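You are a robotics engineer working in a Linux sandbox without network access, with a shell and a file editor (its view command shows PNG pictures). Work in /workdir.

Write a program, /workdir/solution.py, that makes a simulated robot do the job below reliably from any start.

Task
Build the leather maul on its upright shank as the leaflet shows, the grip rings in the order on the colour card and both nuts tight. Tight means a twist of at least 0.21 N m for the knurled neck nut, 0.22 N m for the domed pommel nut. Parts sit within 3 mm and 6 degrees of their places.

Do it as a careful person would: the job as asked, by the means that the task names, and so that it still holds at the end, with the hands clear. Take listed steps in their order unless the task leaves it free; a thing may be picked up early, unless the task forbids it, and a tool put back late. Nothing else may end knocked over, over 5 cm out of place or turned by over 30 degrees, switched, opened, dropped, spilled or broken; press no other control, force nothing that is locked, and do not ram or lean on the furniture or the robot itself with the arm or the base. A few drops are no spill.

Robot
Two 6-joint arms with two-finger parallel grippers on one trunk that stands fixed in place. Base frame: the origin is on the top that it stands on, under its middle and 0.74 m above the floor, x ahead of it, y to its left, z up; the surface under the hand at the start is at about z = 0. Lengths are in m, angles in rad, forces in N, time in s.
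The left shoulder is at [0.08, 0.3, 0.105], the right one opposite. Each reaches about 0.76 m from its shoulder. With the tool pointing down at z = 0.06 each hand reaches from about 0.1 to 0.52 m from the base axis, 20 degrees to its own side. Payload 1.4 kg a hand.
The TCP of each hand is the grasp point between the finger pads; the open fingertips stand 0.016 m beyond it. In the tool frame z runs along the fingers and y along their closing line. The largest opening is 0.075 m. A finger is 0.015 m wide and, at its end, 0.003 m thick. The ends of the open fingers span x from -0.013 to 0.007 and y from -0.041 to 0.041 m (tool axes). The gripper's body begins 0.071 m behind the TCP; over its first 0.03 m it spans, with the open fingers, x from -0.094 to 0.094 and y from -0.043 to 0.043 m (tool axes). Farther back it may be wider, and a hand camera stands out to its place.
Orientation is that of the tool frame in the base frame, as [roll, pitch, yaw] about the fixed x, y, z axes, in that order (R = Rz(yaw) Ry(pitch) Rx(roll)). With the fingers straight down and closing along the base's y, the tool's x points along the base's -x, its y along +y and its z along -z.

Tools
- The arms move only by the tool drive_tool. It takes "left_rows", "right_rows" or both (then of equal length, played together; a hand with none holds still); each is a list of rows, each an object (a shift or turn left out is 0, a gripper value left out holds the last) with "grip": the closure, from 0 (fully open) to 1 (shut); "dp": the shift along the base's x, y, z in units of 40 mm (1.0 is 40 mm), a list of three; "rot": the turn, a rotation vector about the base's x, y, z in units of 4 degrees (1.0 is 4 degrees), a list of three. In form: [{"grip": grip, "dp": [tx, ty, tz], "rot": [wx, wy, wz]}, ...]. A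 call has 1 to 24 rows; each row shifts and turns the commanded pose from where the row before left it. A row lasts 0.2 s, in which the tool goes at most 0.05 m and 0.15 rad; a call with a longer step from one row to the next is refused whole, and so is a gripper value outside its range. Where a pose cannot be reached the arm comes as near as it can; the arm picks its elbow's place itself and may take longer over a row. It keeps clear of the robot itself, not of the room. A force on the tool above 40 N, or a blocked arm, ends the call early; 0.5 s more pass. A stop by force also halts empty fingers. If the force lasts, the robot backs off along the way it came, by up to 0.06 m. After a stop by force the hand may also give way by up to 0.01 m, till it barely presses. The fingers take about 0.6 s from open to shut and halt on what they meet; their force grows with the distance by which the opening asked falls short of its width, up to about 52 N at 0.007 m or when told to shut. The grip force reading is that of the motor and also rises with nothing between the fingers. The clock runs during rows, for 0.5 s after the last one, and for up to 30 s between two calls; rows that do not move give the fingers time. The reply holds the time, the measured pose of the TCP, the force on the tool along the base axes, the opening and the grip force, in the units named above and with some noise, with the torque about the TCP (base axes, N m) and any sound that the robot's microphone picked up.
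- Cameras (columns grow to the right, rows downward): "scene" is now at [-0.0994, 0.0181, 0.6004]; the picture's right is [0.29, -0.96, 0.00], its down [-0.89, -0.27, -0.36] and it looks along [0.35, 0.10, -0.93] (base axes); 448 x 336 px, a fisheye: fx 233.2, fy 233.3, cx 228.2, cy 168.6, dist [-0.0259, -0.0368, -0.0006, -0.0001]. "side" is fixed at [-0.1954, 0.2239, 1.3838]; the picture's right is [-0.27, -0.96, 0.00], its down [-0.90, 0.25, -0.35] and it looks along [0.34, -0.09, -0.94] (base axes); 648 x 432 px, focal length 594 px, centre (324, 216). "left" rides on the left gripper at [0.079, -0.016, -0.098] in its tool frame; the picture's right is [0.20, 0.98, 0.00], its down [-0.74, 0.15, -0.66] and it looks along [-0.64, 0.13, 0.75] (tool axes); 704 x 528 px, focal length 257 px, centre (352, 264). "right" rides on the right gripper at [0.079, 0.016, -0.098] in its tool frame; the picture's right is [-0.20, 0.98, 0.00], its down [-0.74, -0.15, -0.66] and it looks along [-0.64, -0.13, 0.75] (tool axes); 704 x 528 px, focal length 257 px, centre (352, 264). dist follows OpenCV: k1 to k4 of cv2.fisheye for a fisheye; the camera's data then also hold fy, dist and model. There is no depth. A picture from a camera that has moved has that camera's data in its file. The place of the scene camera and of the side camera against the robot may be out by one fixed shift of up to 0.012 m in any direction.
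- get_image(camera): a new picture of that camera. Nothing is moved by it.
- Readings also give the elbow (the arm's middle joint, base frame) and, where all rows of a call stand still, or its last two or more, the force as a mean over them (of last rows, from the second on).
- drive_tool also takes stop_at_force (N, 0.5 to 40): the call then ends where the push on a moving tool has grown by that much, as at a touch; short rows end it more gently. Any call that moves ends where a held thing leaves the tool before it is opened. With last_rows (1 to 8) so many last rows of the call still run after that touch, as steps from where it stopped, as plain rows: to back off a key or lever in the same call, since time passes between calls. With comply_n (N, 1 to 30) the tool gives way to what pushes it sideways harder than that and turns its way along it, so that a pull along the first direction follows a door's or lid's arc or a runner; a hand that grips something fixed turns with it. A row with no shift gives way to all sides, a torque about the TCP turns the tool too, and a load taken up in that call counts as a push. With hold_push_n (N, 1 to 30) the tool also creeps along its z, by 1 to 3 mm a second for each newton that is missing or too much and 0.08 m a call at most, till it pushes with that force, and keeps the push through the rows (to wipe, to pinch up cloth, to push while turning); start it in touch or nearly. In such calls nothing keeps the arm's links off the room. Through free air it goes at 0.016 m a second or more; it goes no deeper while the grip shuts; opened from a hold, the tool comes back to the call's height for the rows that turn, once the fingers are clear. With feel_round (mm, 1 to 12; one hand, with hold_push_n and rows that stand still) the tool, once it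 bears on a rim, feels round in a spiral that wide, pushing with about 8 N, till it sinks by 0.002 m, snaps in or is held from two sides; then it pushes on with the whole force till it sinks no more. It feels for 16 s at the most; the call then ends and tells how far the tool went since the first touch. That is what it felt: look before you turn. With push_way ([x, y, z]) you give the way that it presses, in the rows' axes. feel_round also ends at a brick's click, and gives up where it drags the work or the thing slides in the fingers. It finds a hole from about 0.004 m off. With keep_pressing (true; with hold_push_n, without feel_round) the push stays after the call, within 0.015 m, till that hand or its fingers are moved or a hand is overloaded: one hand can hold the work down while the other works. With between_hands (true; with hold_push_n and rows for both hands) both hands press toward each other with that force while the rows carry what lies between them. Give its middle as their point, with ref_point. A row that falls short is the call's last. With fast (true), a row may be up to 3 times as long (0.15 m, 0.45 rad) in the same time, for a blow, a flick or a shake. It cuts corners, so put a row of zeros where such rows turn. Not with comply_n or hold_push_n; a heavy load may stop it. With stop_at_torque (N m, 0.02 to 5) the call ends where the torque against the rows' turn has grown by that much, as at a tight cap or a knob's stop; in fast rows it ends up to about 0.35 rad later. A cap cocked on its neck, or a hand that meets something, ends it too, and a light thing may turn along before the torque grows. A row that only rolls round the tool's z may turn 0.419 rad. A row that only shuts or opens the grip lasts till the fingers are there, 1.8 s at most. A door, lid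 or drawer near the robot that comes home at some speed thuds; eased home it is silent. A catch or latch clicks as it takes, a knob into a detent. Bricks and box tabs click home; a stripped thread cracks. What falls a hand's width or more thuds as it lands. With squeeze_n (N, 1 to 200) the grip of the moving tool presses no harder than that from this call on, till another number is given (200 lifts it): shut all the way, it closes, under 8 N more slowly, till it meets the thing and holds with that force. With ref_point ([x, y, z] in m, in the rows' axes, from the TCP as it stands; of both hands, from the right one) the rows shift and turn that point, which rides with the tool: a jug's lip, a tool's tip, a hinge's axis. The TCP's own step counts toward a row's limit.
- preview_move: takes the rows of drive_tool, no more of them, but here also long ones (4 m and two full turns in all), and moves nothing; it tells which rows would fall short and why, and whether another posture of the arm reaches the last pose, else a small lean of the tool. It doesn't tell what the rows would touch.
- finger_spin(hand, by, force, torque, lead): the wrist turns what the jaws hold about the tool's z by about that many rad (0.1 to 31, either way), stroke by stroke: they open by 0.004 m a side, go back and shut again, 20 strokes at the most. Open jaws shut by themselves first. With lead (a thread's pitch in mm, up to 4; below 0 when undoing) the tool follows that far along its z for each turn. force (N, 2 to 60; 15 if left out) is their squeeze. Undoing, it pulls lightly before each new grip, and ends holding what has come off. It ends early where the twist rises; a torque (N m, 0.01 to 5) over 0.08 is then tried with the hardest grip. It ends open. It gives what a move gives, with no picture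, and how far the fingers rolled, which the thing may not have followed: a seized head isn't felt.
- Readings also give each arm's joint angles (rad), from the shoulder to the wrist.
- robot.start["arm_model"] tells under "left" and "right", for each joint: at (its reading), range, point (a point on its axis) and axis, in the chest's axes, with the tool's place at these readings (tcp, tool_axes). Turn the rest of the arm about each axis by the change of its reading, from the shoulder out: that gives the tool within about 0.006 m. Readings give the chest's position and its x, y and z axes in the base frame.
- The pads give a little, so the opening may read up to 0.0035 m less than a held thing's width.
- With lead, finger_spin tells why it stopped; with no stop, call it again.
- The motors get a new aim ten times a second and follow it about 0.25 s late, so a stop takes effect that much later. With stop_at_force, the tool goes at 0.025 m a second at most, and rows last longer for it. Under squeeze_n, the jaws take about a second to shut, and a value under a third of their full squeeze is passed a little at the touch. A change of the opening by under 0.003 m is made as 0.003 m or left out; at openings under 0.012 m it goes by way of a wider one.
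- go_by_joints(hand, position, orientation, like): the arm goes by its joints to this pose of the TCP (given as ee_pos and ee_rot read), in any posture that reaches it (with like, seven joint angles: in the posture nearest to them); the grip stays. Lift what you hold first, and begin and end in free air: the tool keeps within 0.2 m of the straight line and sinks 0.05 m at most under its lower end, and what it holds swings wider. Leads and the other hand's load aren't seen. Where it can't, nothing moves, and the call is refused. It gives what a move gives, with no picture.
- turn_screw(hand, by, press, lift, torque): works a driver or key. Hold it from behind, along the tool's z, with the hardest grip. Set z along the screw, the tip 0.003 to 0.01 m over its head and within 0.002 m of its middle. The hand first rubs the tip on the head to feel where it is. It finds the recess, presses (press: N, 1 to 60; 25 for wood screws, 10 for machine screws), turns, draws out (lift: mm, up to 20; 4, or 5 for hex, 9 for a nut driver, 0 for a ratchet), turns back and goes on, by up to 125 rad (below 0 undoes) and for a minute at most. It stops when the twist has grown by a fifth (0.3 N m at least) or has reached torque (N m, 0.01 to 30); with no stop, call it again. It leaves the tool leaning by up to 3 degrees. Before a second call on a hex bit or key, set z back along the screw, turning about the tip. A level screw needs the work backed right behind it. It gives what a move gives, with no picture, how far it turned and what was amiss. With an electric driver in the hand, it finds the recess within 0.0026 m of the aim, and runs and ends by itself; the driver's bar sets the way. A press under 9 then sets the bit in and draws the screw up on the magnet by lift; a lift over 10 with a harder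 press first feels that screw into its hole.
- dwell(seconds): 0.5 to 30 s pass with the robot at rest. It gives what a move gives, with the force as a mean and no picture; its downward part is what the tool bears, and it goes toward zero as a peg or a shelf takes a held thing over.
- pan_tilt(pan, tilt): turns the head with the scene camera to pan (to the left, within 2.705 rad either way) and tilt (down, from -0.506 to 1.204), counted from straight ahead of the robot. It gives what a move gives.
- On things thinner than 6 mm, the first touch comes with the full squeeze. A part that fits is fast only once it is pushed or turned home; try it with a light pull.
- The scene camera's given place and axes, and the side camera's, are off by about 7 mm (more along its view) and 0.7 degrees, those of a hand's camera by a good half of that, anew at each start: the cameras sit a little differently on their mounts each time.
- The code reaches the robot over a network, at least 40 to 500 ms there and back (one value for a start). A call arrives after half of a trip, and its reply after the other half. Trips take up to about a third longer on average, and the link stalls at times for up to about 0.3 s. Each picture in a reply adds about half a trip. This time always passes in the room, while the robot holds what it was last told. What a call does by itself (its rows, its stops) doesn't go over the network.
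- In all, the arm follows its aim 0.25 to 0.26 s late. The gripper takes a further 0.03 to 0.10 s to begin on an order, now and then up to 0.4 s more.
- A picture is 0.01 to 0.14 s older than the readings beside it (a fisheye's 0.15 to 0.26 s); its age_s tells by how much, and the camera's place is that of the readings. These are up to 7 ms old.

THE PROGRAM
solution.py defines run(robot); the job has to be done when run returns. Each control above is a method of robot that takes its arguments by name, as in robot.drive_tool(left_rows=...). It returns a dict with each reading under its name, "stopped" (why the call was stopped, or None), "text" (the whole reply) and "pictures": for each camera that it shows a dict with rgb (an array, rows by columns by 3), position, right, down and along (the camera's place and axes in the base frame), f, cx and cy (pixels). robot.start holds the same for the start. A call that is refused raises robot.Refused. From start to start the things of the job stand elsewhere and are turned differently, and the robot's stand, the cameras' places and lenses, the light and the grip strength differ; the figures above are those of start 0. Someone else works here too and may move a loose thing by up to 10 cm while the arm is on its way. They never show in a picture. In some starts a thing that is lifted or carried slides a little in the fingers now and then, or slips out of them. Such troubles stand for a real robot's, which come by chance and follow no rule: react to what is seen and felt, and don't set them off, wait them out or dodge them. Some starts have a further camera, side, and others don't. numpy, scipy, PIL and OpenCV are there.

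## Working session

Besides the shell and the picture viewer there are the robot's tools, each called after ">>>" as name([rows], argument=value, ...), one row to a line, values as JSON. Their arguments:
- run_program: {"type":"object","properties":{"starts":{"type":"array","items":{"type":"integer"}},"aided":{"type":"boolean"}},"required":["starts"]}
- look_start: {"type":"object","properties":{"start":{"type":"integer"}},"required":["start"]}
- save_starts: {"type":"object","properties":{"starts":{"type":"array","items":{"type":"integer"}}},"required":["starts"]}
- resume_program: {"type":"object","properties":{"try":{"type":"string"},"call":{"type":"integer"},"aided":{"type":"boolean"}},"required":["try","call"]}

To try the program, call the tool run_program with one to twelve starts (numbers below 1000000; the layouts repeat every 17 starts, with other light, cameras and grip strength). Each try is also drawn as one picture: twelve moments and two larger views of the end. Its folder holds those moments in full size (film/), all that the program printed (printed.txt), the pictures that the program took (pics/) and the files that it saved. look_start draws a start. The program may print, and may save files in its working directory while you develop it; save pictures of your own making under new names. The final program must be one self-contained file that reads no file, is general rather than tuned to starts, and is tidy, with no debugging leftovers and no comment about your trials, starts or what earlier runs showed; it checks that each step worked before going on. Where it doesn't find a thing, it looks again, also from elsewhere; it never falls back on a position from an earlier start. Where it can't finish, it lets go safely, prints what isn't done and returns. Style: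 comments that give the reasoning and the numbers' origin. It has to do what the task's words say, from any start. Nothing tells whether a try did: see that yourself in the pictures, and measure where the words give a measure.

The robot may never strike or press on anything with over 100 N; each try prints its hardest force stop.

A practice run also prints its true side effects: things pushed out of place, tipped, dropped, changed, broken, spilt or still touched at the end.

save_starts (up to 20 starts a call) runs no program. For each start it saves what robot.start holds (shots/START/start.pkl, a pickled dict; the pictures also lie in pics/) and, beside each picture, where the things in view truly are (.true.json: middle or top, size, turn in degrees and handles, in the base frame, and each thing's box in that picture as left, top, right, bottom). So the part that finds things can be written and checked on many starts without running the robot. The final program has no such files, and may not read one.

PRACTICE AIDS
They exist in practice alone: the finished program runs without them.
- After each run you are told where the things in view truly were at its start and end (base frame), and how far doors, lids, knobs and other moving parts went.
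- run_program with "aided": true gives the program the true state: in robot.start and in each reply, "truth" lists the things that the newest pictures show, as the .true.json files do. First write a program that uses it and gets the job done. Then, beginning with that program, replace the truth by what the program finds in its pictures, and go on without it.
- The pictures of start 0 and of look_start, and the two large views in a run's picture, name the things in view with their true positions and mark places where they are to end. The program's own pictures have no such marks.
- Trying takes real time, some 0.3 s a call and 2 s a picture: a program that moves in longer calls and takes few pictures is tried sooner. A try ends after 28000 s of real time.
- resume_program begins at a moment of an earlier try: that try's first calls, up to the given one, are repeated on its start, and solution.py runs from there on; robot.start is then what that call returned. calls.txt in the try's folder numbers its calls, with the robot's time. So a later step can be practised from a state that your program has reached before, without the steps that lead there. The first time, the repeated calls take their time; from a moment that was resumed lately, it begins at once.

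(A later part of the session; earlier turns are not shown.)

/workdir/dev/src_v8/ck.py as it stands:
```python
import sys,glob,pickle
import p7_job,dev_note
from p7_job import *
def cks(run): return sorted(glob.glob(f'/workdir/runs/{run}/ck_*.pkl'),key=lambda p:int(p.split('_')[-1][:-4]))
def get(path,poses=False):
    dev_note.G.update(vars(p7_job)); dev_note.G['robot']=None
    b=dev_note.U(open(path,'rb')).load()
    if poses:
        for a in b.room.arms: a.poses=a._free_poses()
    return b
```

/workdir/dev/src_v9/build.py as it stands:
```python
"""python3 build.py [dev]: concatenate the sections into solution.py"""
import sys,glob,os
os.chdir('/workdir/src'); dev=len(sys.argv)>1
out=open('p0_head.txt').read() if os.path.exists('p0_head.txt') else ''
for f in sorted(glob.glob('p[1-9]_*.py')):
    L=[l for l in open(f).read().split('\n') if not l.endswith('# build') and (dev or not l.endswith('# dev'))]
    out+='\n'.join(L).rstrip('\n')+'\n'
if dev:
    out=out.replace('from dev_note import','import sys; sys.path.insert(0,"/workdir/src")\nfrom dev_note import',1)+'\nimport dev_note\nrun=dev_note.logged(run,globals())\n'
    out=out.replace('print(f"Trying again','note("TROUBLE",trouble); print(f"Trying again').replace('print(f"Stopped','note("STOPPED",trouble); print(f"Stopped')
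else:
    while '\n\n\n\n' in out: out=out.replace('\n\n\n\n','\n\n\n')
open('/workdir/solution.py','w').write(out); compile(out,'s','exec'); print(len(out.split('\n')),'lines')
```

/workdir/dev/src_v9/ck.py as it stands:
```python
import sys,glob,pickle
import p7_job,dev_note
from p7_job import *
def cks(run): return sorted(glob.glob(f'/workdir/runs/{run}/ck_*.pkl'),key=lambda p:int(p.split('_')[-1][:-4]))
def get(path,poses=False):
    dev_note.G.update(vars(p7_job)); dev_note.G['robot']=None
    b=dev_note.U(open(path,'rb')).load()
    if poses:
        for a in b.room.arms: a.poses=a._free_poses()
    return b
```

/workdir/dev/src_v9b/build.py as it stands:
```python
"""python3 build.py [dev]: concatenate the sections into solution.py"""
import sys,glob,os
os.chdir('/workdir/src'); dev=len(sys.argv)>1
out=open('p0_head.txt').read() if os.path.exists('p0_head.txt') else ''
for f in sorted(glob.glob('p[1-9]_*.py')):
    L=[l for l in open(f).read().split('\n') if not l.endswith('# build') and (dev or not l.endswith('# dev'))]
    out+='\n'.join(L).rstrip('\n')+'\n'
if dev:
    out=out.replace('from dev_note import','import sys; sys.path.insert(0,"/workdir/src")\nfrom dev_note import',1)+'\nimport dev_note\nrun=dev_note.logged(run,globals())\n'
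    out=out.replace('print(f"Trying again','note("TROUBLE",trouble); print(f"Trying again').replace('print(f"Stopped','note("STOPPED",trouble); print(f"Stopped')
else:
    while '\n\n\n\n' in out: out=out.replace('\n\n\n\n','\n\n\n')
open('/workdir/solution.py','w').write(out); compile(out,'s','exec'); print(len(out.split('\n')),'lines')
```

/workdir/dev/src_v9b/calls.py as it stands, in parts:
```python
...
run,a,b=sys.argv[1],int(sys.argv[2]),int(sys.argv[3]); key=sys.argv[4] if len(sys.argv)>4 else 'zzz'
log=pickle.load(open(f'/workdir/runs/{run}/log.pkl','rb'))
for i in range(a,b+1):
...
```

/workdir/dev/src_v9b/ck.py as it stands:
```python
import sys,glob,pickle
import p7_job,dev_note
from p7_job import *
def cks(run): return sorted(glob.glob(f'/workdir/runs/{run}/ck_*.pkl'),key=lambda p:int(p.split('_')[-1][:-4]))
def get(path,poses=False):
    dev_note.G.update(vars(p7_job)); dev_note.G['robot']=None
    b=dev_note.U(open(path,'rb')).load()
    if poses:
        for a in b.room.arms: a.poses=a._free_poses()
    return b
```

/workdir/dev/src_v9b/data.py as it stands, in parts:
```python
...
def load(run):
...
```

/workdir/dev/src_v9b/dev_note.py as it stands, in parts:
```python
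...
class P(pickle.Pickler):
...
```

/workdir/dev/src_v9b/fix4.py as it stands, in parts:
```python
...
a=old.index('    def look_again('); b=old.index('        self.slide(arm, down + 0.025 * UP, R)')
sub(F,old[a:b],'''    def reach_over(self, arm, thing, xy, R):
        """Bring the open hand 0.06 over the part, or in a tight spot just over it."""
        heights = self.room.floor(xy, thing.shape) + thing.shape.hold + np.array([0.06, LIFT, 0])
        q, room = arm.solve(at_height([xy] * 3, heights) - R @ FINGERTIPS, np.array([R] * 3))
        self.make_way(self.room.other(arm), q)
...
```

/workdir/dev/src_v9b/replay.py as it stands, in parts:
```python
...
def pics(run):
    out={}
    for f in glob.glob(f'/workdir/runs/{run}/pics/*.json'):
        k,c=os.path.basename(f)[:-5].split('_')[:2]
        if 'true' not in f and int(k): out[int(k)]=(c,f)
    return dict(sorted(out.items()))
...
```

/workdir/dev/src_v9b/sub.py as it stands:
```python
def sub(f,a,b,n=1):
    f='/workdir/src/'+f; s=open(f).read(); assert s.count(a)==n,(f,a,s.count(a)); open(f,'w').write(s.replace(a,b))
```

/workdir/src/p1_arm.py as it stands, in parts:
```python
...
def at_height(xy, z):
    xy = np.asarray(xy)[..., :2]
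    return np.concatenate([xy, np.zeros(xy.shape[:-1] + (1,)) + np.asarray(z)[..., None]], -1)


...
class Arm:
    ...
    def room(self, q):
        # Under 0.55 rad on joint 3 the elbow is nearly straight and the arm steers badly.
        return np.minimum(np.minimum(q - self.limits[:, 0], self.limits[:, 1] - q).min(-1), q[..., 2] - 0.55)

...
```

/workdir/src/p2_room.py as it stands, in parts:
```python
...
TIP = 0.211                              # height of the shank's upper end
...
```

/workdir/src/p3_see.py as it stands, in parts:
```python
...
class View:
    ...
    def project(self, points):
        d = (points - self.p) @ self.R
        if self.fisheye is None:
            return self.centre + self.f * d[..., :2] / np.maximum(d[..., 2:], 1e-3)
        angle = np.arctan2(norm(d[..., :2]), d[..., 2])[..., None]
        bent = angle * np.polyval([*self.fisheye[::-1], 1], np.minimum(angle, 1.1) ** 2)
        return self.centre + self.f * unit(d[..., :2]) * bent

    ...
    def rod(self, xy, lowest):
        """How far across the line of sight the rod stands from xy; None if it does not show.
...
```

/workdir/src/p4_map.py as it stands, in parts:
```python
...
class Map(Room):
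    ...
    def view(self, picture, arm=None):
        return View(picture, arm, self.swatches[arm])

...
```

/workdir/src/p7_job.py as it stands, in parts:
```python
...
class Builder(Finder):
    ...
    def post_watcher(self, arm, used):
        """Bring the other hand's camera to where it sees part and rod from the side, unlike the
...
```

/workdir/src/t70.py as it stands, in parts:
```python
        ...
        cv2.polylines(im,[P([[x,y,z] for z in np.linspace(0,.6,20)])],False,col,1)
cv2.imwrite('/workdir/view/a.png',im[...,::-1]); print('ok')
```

```bash
cd /workdir/src; sed -n 383,447p p7_job.py; sed -n 216,237p p3_see.py; python3 - <<'E'
import pickle
log=pickle.load(open('/workdir/runs/060_start239/log.pkl','rb'))
n=0
for i,e in enumerate(log):
    if e[0]=='get_image':
        n+=1
        if 690<i<705 or 772<i<782 : print(i,n,e[1])
E
ls ../runs/060_start239/pics | grep png | tail -40 | tr '\n' ' '
```

```text
    def post_watcher(self, arm, used):
        """Bring the other hand's camera to where it sees part and rod from the side, unlike the
        `used` postures; False if there is no such place."""
        room, watcher, now = self.room, self.room.other(arm), arm.q
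        p, R = arm.tool()
        lowered = arm.solve(p - 0.08 * UP, R)[0]
        points = at_height(room.plate.xy, TIP) + np.array([[0, 0, -0.03], [0, 0, 0.025]])

        def merit(ray):
            square = abs(unit(ray[:, :2]) @ R[:2, 1])
            slope = np.arcsin(-unit(ray)[:, 2])
            return (square > 0.6) * square * np.exp(-((norm(ray) - 0.17) / 0.15) ** 2 - ((slope - 0.25) / 0.5) ** 2)

        def leaves_room(q):
            arm.q = lowered
            free = room.clearance(watcher, q) > 0.02
            arm.q = now
            return free

        return self.look_at(watcher, points, merit, used, 0.09, leaves_room)

    def misalignment(self, arm, watched):
        """The level shift that brings the part over the rod, and where the rod stands. Each camera
        measures the rod against the part across its own line of sight, so its calibration drops
        out. What no camera shows is taken from the map."""
        room, load = self.room, arm.load
        p, R = arm.tool()
        centre = p + R @ load.centre
        lines, rod_at, part_at = [R[:, 1], heading(R)], np.zeros(2), np.zeros(2)
        for k, viewer in enumerate((arm, room.other(arm))[:1 + watched]):
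            view = self.view(viewer)
            rod = view.rod(room.plate.xy, max(room.built + 0.002, TIP - 0.055))
            # The fingers centre the part in their own camera's view.
            part = self.part_seen(arm, view) if k else 0
            note('   rod', viewer.hand, rod and rod * 1e3, 'range', norm(centre - view.p))  # dev
            dump(view, arm, room, rod or 0, part or 0, 0)  # dev
            if not self.faults and (rod is None or abs(rod) > 0.008):
                raise Trouble("the shank does not show upright in its place")
            if rod is not None and part is not None:
                lines[k], rod_at[k], part_at[k] = view.across(centre), rod, part
        rod_xy, part_xy = (np.linalg.solve(np.array(lines)[:, :2], offsets) for offsets in (rod_at, part_at))
        return at_height(room.plate.xy + rod_xy - centre[:2] - part_xy, 0), room.plate.xy + rod_xy

    def part_seen(self, arm, view):
        """How far across the view the bottom of the held part shows from where it should be; None
        if it does not show. It may have slid in the fingers, or turned about their closing line."""
        load = arm.load
        p, R = arm.tool()
        centre = p + R @ load.centre
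        across = view.across(centre)
        finger = min((p + arm.finger(side) @ R.T for side in (1, -1)), key=lambda corners: norm(corners.mean(0) - view.p))
        shifts = grid(np.arange(-0.01, 0.0101, 0.00025), np.arange(-0.01, 0.0101, 0.0005))
        tilts = np.arange(-15, 16, 3) * DEG
        axes = R @ turn(1, tilts) @ load.axes
        scores = np.array([view.seek(centre + load.shape.points @ each.T, shifts @ [across, UP], finger) for each in axes])
        # Of fits that are nearly as good, the one nearest to how the part was taken is likeliest.
        scores -= 0.05 * (norm(shifts) / 0.008) ** 2 + 0.04 * (tilts[:, None] / (12 * DEG)) ** 2
        tilt, k = np.unravel_index(scores.argmax(), scores.shape)
        note('   part', shifts[k] * 1e3, tilts[tilt] / DEG, scores.max())  # dev
        if scores.max() < 0.4:
            return None
        if abs(tilts[tilt]) > 10 * DEG:
            raise Trouble(f"the {load.shape.name} has turned in the fingers")
        return shifts[k, 0] - load.shape.middle * axes[tilt, :, 2] @ across

    def across(self, point):
        """The level direction square to the line of sight."""
        return unit(np.cross(point - self.p, UP))

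    def rod(self, xy, lowest):
        """How far across the line of sight the rod stands from xy; None if it does not show.
        The steel mirrors its surroundings, so its edges are faint. What tells them from the
        background's is that they are upright, unbroken from the tip down, and 7.4 mm apart."""
        pixel, across = 0.0002, self.across(at_height(xy, TIP))
        heights, offsets = np.arange(TIP - 0.002, lowest, -2 * pixel), np.arange(-0.02, 0.02, pixel)
        points = at_height(xy, 0) + heights[:, None, None] * UP + offsets[:, None] * across
        step = norm(points[0, 0] - self.p) / self.f[0]
        sideways, upward = (contrast(*(cv2.blur(sample(self.tone, self.project(points + k * step * way)), (1, 11))
                                       for k in (-1, 1))) for way in (across, UP))
        edge = np.exp(np.log(np.maximum(sideways - upward, 0) + 0.01).mean(0))
        half = round(0.0037 / pixel)
        sides = np.sqrt(np.roll(edge, half) * np.roll(edge, -half))
        between = np.convolve(edge, np.ones(2 * half + 9), "same")
        best = np.argmax(sides * between ** 2 * (abs(offsets) < 0.012))
        note('      rod clarity', sides[best])  # dev
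        return offsets[best] if sides[best] > 0.04 else None

698 82 {'camera': 'left'}
699 83 {'camera': 'right'}
702 84 {'camera': 'left'}
703 85 {'camera': 'right'}
778 92 {'camera': 'left'}
779 93 {'camera': 'right'}
666_left.png 667_right.png 677_left.png 678_right.png 689_left.png 692_right.png 706_right.png 707_left.png 717_right.png 721_left.png 738_left.png 739_right.png 743_left.png 744_right.png 756_left.png 757_right.png 760_left.png 761_right.png 793_left.png 798_right.png 811_right.png 812_left.png 822_right.png 826_left.png 838_left.png 839_right.png 872_left.png 878_right.png 892_right.png 893_left.png 902_right.png 906_right.png 921_right.png 922_left.png 932_right.png 936_right.png 946_right.png 947_left.png 949_right.png 950_left.png 
```

```bash
cd /workdir/src; cat > t71.py <<'E'
from ck import *
from replay import pics, load
import cv2
run='060_start239'; P=pics(run); ks=list(P)
# pictures are numbered in a different count: take the n-th get_image
names=[k for k in ks]
log=pickle.load(open(f'/workdir/runs/{run}/log.pkl','rb'))
gi=[i for i,e in enumerate(log) if e[0]=='get_image']
print(len(gi),len(ks))
b=get([c for c in cks(run) if int(c.split('_')[-1][:-4])<700][-1]); room=b.room
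tiles=[]
for call in (699,703,779):
    k=ks[gi.index(call)]; c,f=P[k]; p=load(f); v=room.view(p,room.arms[c=='right'])
    uv=v.project(at_height(room.plate.xy,TIP)); print(k,c,uv,v.rod(room.plate.xy,.174))
    im=p['rgb'].copy(); x,y=map(int,uv)
    big=cv2.resize(cv2.getRectSubPix(im,(120,120),(x,y)),(528,528),interpolation=cv2.INTER_CUBIC)
    tiles.append(np.hstack([im,big]))
cv2.imwrite('/workdir/view/a.png',np.vstack(tiles[1:])[...,::-1]); print('ok')
E
python3 t71.py 2>&1 | tail
```

```text
108 108
[0s #0]       rod clarity 0.124
757 right [438.96 159.25] -0.000400000000000119
[0s #0]       rod clarity 0.088
761 right [438.94 159.19] -0.008000000000000073
[0s #0]       rod clarity 0.032
839 right [382.76 162.85] None
ok
```

View /workdir/view/a.png

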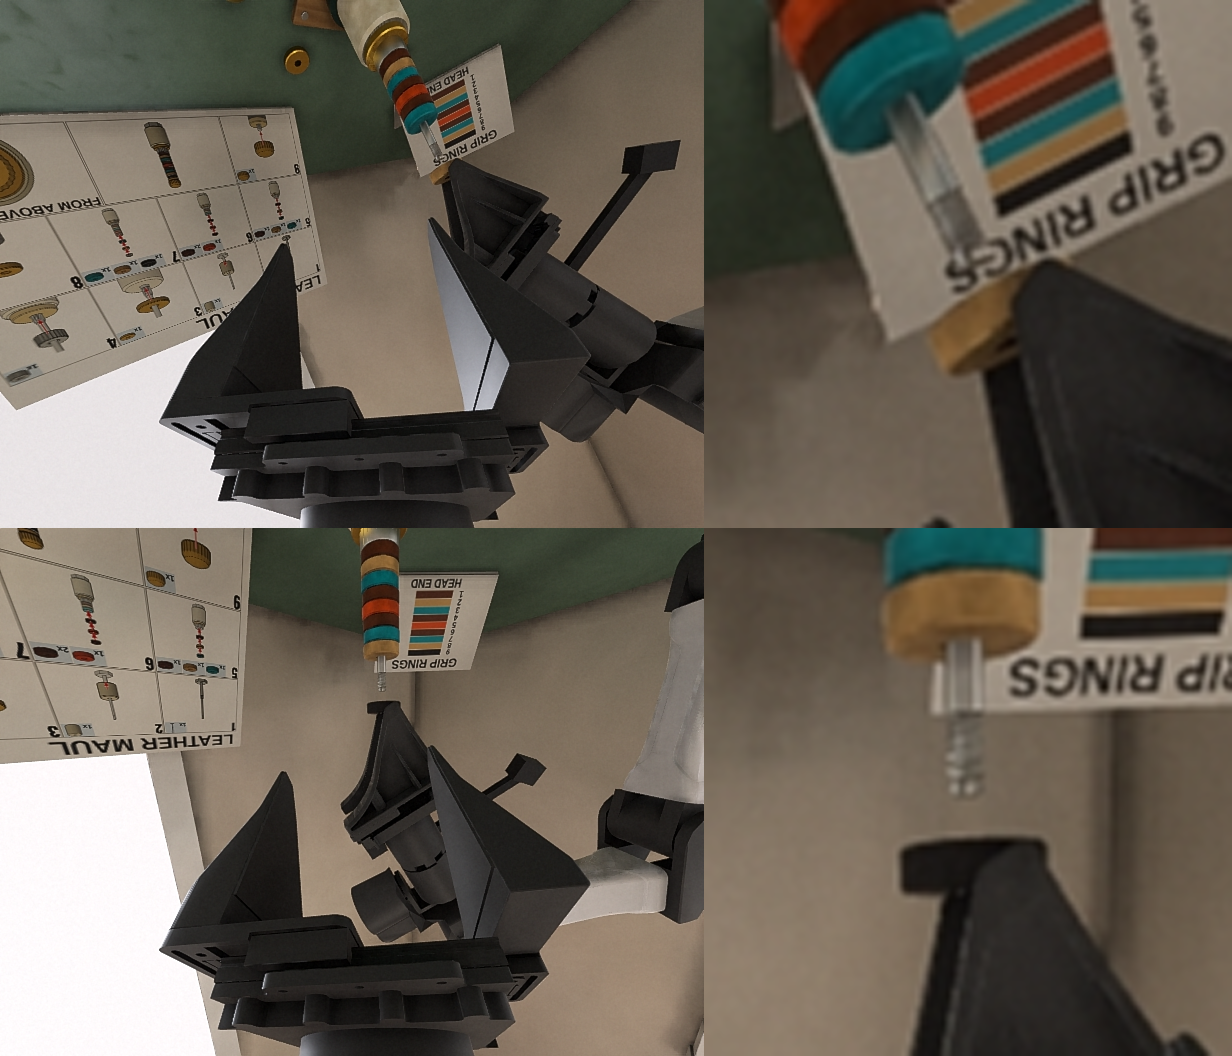

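```bash
cd /workdir/src; sed -n 448,547p p7_job.py; cd ../runs; grep -h "TROUBLE" 055*/notes.txt 056*/notes.txt 060*/notes.txt | sed 's/^\[[^]]*\] //; s/row [0-9]*/row N/' | sort | uniq -c | sort -rn | cut -c1-200
```

```text
    def thread(self, arm, yaw, pitch):
        """Bring the part over the shank, line it up and start it down the rod. Returns where the
        TCP is when the part is level with the tip."""
        room, shape = self.room, arm.load.shape
        self.tried.append((arm, room.plate.xy, aim(yaw, pitch)))
        yaw += FIRST_TURN / 2 * (shape is POMMEL)
        R = aim(yaw, pitch)
        hover = at_height(room.plate.xy, TIP + HOVER + shape.middle) - R @ arm.load.centre
        self.carry(arm, hover, yaw, pitch, room.plate)
        # Pressing 12 mm past a miss takes about 4 N, and leaves the hand within 3 mm of the tip.
        depth, posts = 0.008 if shape is POMMEL else 0.012, []
        for _ in range(3):
            watched = self.post_watcher(arm, posts)
            posts.append(room.other(arm).q)
            for _ in range(3):
                self.settle(arm, hover, R, 0.0015, 3)
                shift, rod = self.misalignment(arm, watched)
                hover = at_height(arm.tool()[0] + shift, hover[2])
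                note('align', shift * 1e3)  # dev
                if norm(shift) < 0.004:
                    break
            touch = hover - HOVER * UP
            self.settle(arm, touch + 0.006 * UP, R, 0.0006, 5)
            note('aimed', (arm.tool()[0] - touch) * 1e3)  # dev
            true_state(self, arm)  # dev
            self.slide(arm, touch - depth * UP, R, step=0.0016)
            sunk = touch[2] - arm.tool()[0][2]
            note('sunk', sunk * 1e3, (arm.tool()[0] - touch) * 1e3, arm.force)  # dev
            if not self.holds(arm):
                raise Trouble(f"the {shape.name} left the fingers")
            if self.catches(arm, yaw, pitch) if shape is POMMEL else sunk > 0.006:
                room.plate.xy = (room.plate.xy + rod) / 2
                return touch
            self.slide(arm, hover, R, step=0.005)
        raise Trouble(f"the {shape.name} does not go on the shank")

    def catches(self, arm, yaw, pitch):
        """The pommel's blind hole takes only 4 mm of the rod, too little to tell from a miss. So
        it gets a first turn while it is pressed on, and then has to withstand a light pull."""
        self.park(self.room.other(arm))
        p, R = arm.tool()
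        checkpoint(self, 'catch')  # dev
        self.orbit(arm, p + R @ arm.load.centre, arm.load.centre, (yaw, yaw - FIRST_TURN), pitch)
        p, R = arm.tool()
        self.slide(arm, p + 0.016 * UP, R, step=0.004)
        lifted = arm.tool()[0][2] - p[2]
        note('pulled', lifted * 1e3, arm.force)  # dev
        if lifted < 0.004:
            self.slide(arm, arm.tool()[0] - 0.012 * UP, R)
        return lifted < 0.004

    def let_down(self, arm, touch, yaw, pitch):
        """Take the part as far down as the gripper's body allows; it slides the rest by itself."""
        # The body begins 0.086 behind the fingertips; from 53 degrees on it passes behind the rod.
        depth = TIP - self.room.built - 0.002
        if pitch < 53 * DEG:
            depth = min(depth, 0.07 / np.cos(pitch) - 0.005 + arm.load.shape.hold)
        self.lower(arm, touch - depth * UP, aim(yaw, pitch))
        note('let down', (touch[2] - arm.tool()[0][2]) * 1e3, depth * 1e3, arm.force)  # dev

    def lower(self, arm, goal, R):
        """Take a part down the rod until the TCP is at `goal`. It can catch on the rod's steps, and
        pressing on would tip the shank. So the hand eases off and tries a little to one side: first
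        backward, since a pressed hand gives way forward."""
        for along, across in np.array([(0, 0), (-2, 0), (-4, 0), (-2, 3), (-2, -3), (2, 0)]) / 1000:
            short = 0
            # Friction alone leaves the hand up to 6.5 mm short.
            while short < 0.007:
                if arm.tool()[0][2] < goal[2] + 0.004:
                    return
                z = max(arm.tool()[0][2] - 0.012, goal[2])
                self.slide(arm, at_height(goal + along * heading(R) + across * R[:, 1], z), R, step=0.006)
                p, axes = arm.tool()
                short = p[2] - z
            note('caught', (p - goal) * 1e3, short * 1e3, arm.force)  # dev
            self.room.jostled = True
            self.slide(arm, p + (short + 0.002) * UP, axes)
            if z == goal[2]:
                return

    def orbit(self, arm, centre, point, yaws, pitch):
        """Swing the hand round the upright through `centre`, where it keeps its own `point`.
        Returns why it was cut short, or None."""
        yaws = np.linspace(*yaws, int(abs(yaws[1] - yaws[0]) / 0.13) + 2)[1:]
        R = aim(yaws, np.full(len(yaws), pitch))
        return self.follow(arm, arm.solve(centre - R @ point, R)[0])

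    def let_go(self, arm):
        """Open and draw back off the rod, as far, level and straight as the arm has room for."""
        self.grip(arm, FULL_GAP)
        arm.load = None
        p, R = arm.tool()
        back, up, turned = grid([0.07, 0.05], [0.005, 0.03, -0.02, 0.06], [0, 0.4, -0.4]).T
        ends, axes = p - back[:, None] * heading(R) + up[:, None] * UP, turn(2, turned) @ R
        q, room = arm.solve(ends, axes)
        k = np.minimum(room / 10, self.room.clearance(arm, q)).clip(None, 0.005).argmax()
        note('let go', k)  # dev
        self.slide(arm, ends[k], axes[k])

    def mount(self, index):
     18 TROUBLE the fingers do not get down beside the ring
      6 TROUBLE the ring does not go on the shank
      4 TROUBLE the right arm was stopped (stopped in row N (right hand): the held thing left the tool; the commanded pose is now the measured one)
      4 TROUBLE the pommel nut is no longer where it was
      4 TROUBLE the left arm was stopped (stopped in row N (left hand): the held thing left the tool; the commanded pose is now the measured one)
      4 TROUBLE the fingers do not get down beside the pommel nut
      3 TROUBLE the ring is no longer where it was
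      2 TROUBLE the small washer does not go on the shank
      2 TROUBLE the shank does not show upright in its place
      2 TROUBLE the fingers do not get down beside the small washer
      2 TROUBLE the fingers do not get down beside the neck nut
      2 TROUBLE the fingers did not close on the wide washer
      2 TROUBLE the fingers did not close on the small washer
      2 TROUBLE the fingers did not close on the ring
      1 TROUBLE the wide washer is no longer where it was
      1 TROUBLE the right arm was stopped (stopped in row N (right hand): the force on the tool passed its limit at 41 N (the readings are from after the stop); the commanded pose is now the measured 
      1 TROUBLE the pommel nut does not go on the shank
      1 TROUBLE the neck nut is no longer where it was
      1 TROUBLE the head is no longer where it was
      1 TROUBLE the fingers did not close on the head
```

```bash
cd /workdir/src; python3 - <<'E'
from sub import sub
sub('p7_job.py','''            view = self.view(viewer)
            rod = view.rod(room.plate.xy, max(room.built + 0.002, TIP - 0.055))
            # The fingers centre''','''            for last in (viewer is arm, True):
                view = self.view(viewer)
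                rod = view.rod(room.plate.xy, max(room.built + 0.002, TIP - 0.055))
                upright = rod is not None and abs(rod) < 0.008
                # Before print, or a wall of its own shade, the rod is mistaken or lost; the watcher can move.
                if upright or last or not self.post_watcher(arm, [viewer.q]):
                    break
            # The fingers centre''')
sub('p7_job.py','''            if not self.faults and (rod is None or abs(rod) > 0.008):
''','''            if not upright and not self.faults:
''')
E
python3 build.py && python3 unused.py; cp ../solution.py ../dev/final_v7.py; python3 build.py dev; rm -rf ../runs/048* ../runs/049* ../runs/050*; df -h /workdir | tail -1
```

```text
2338 lines
attrs never read set()
long []
2386 lines
/dev/vda        252G  4.7G   77G   6% /
```

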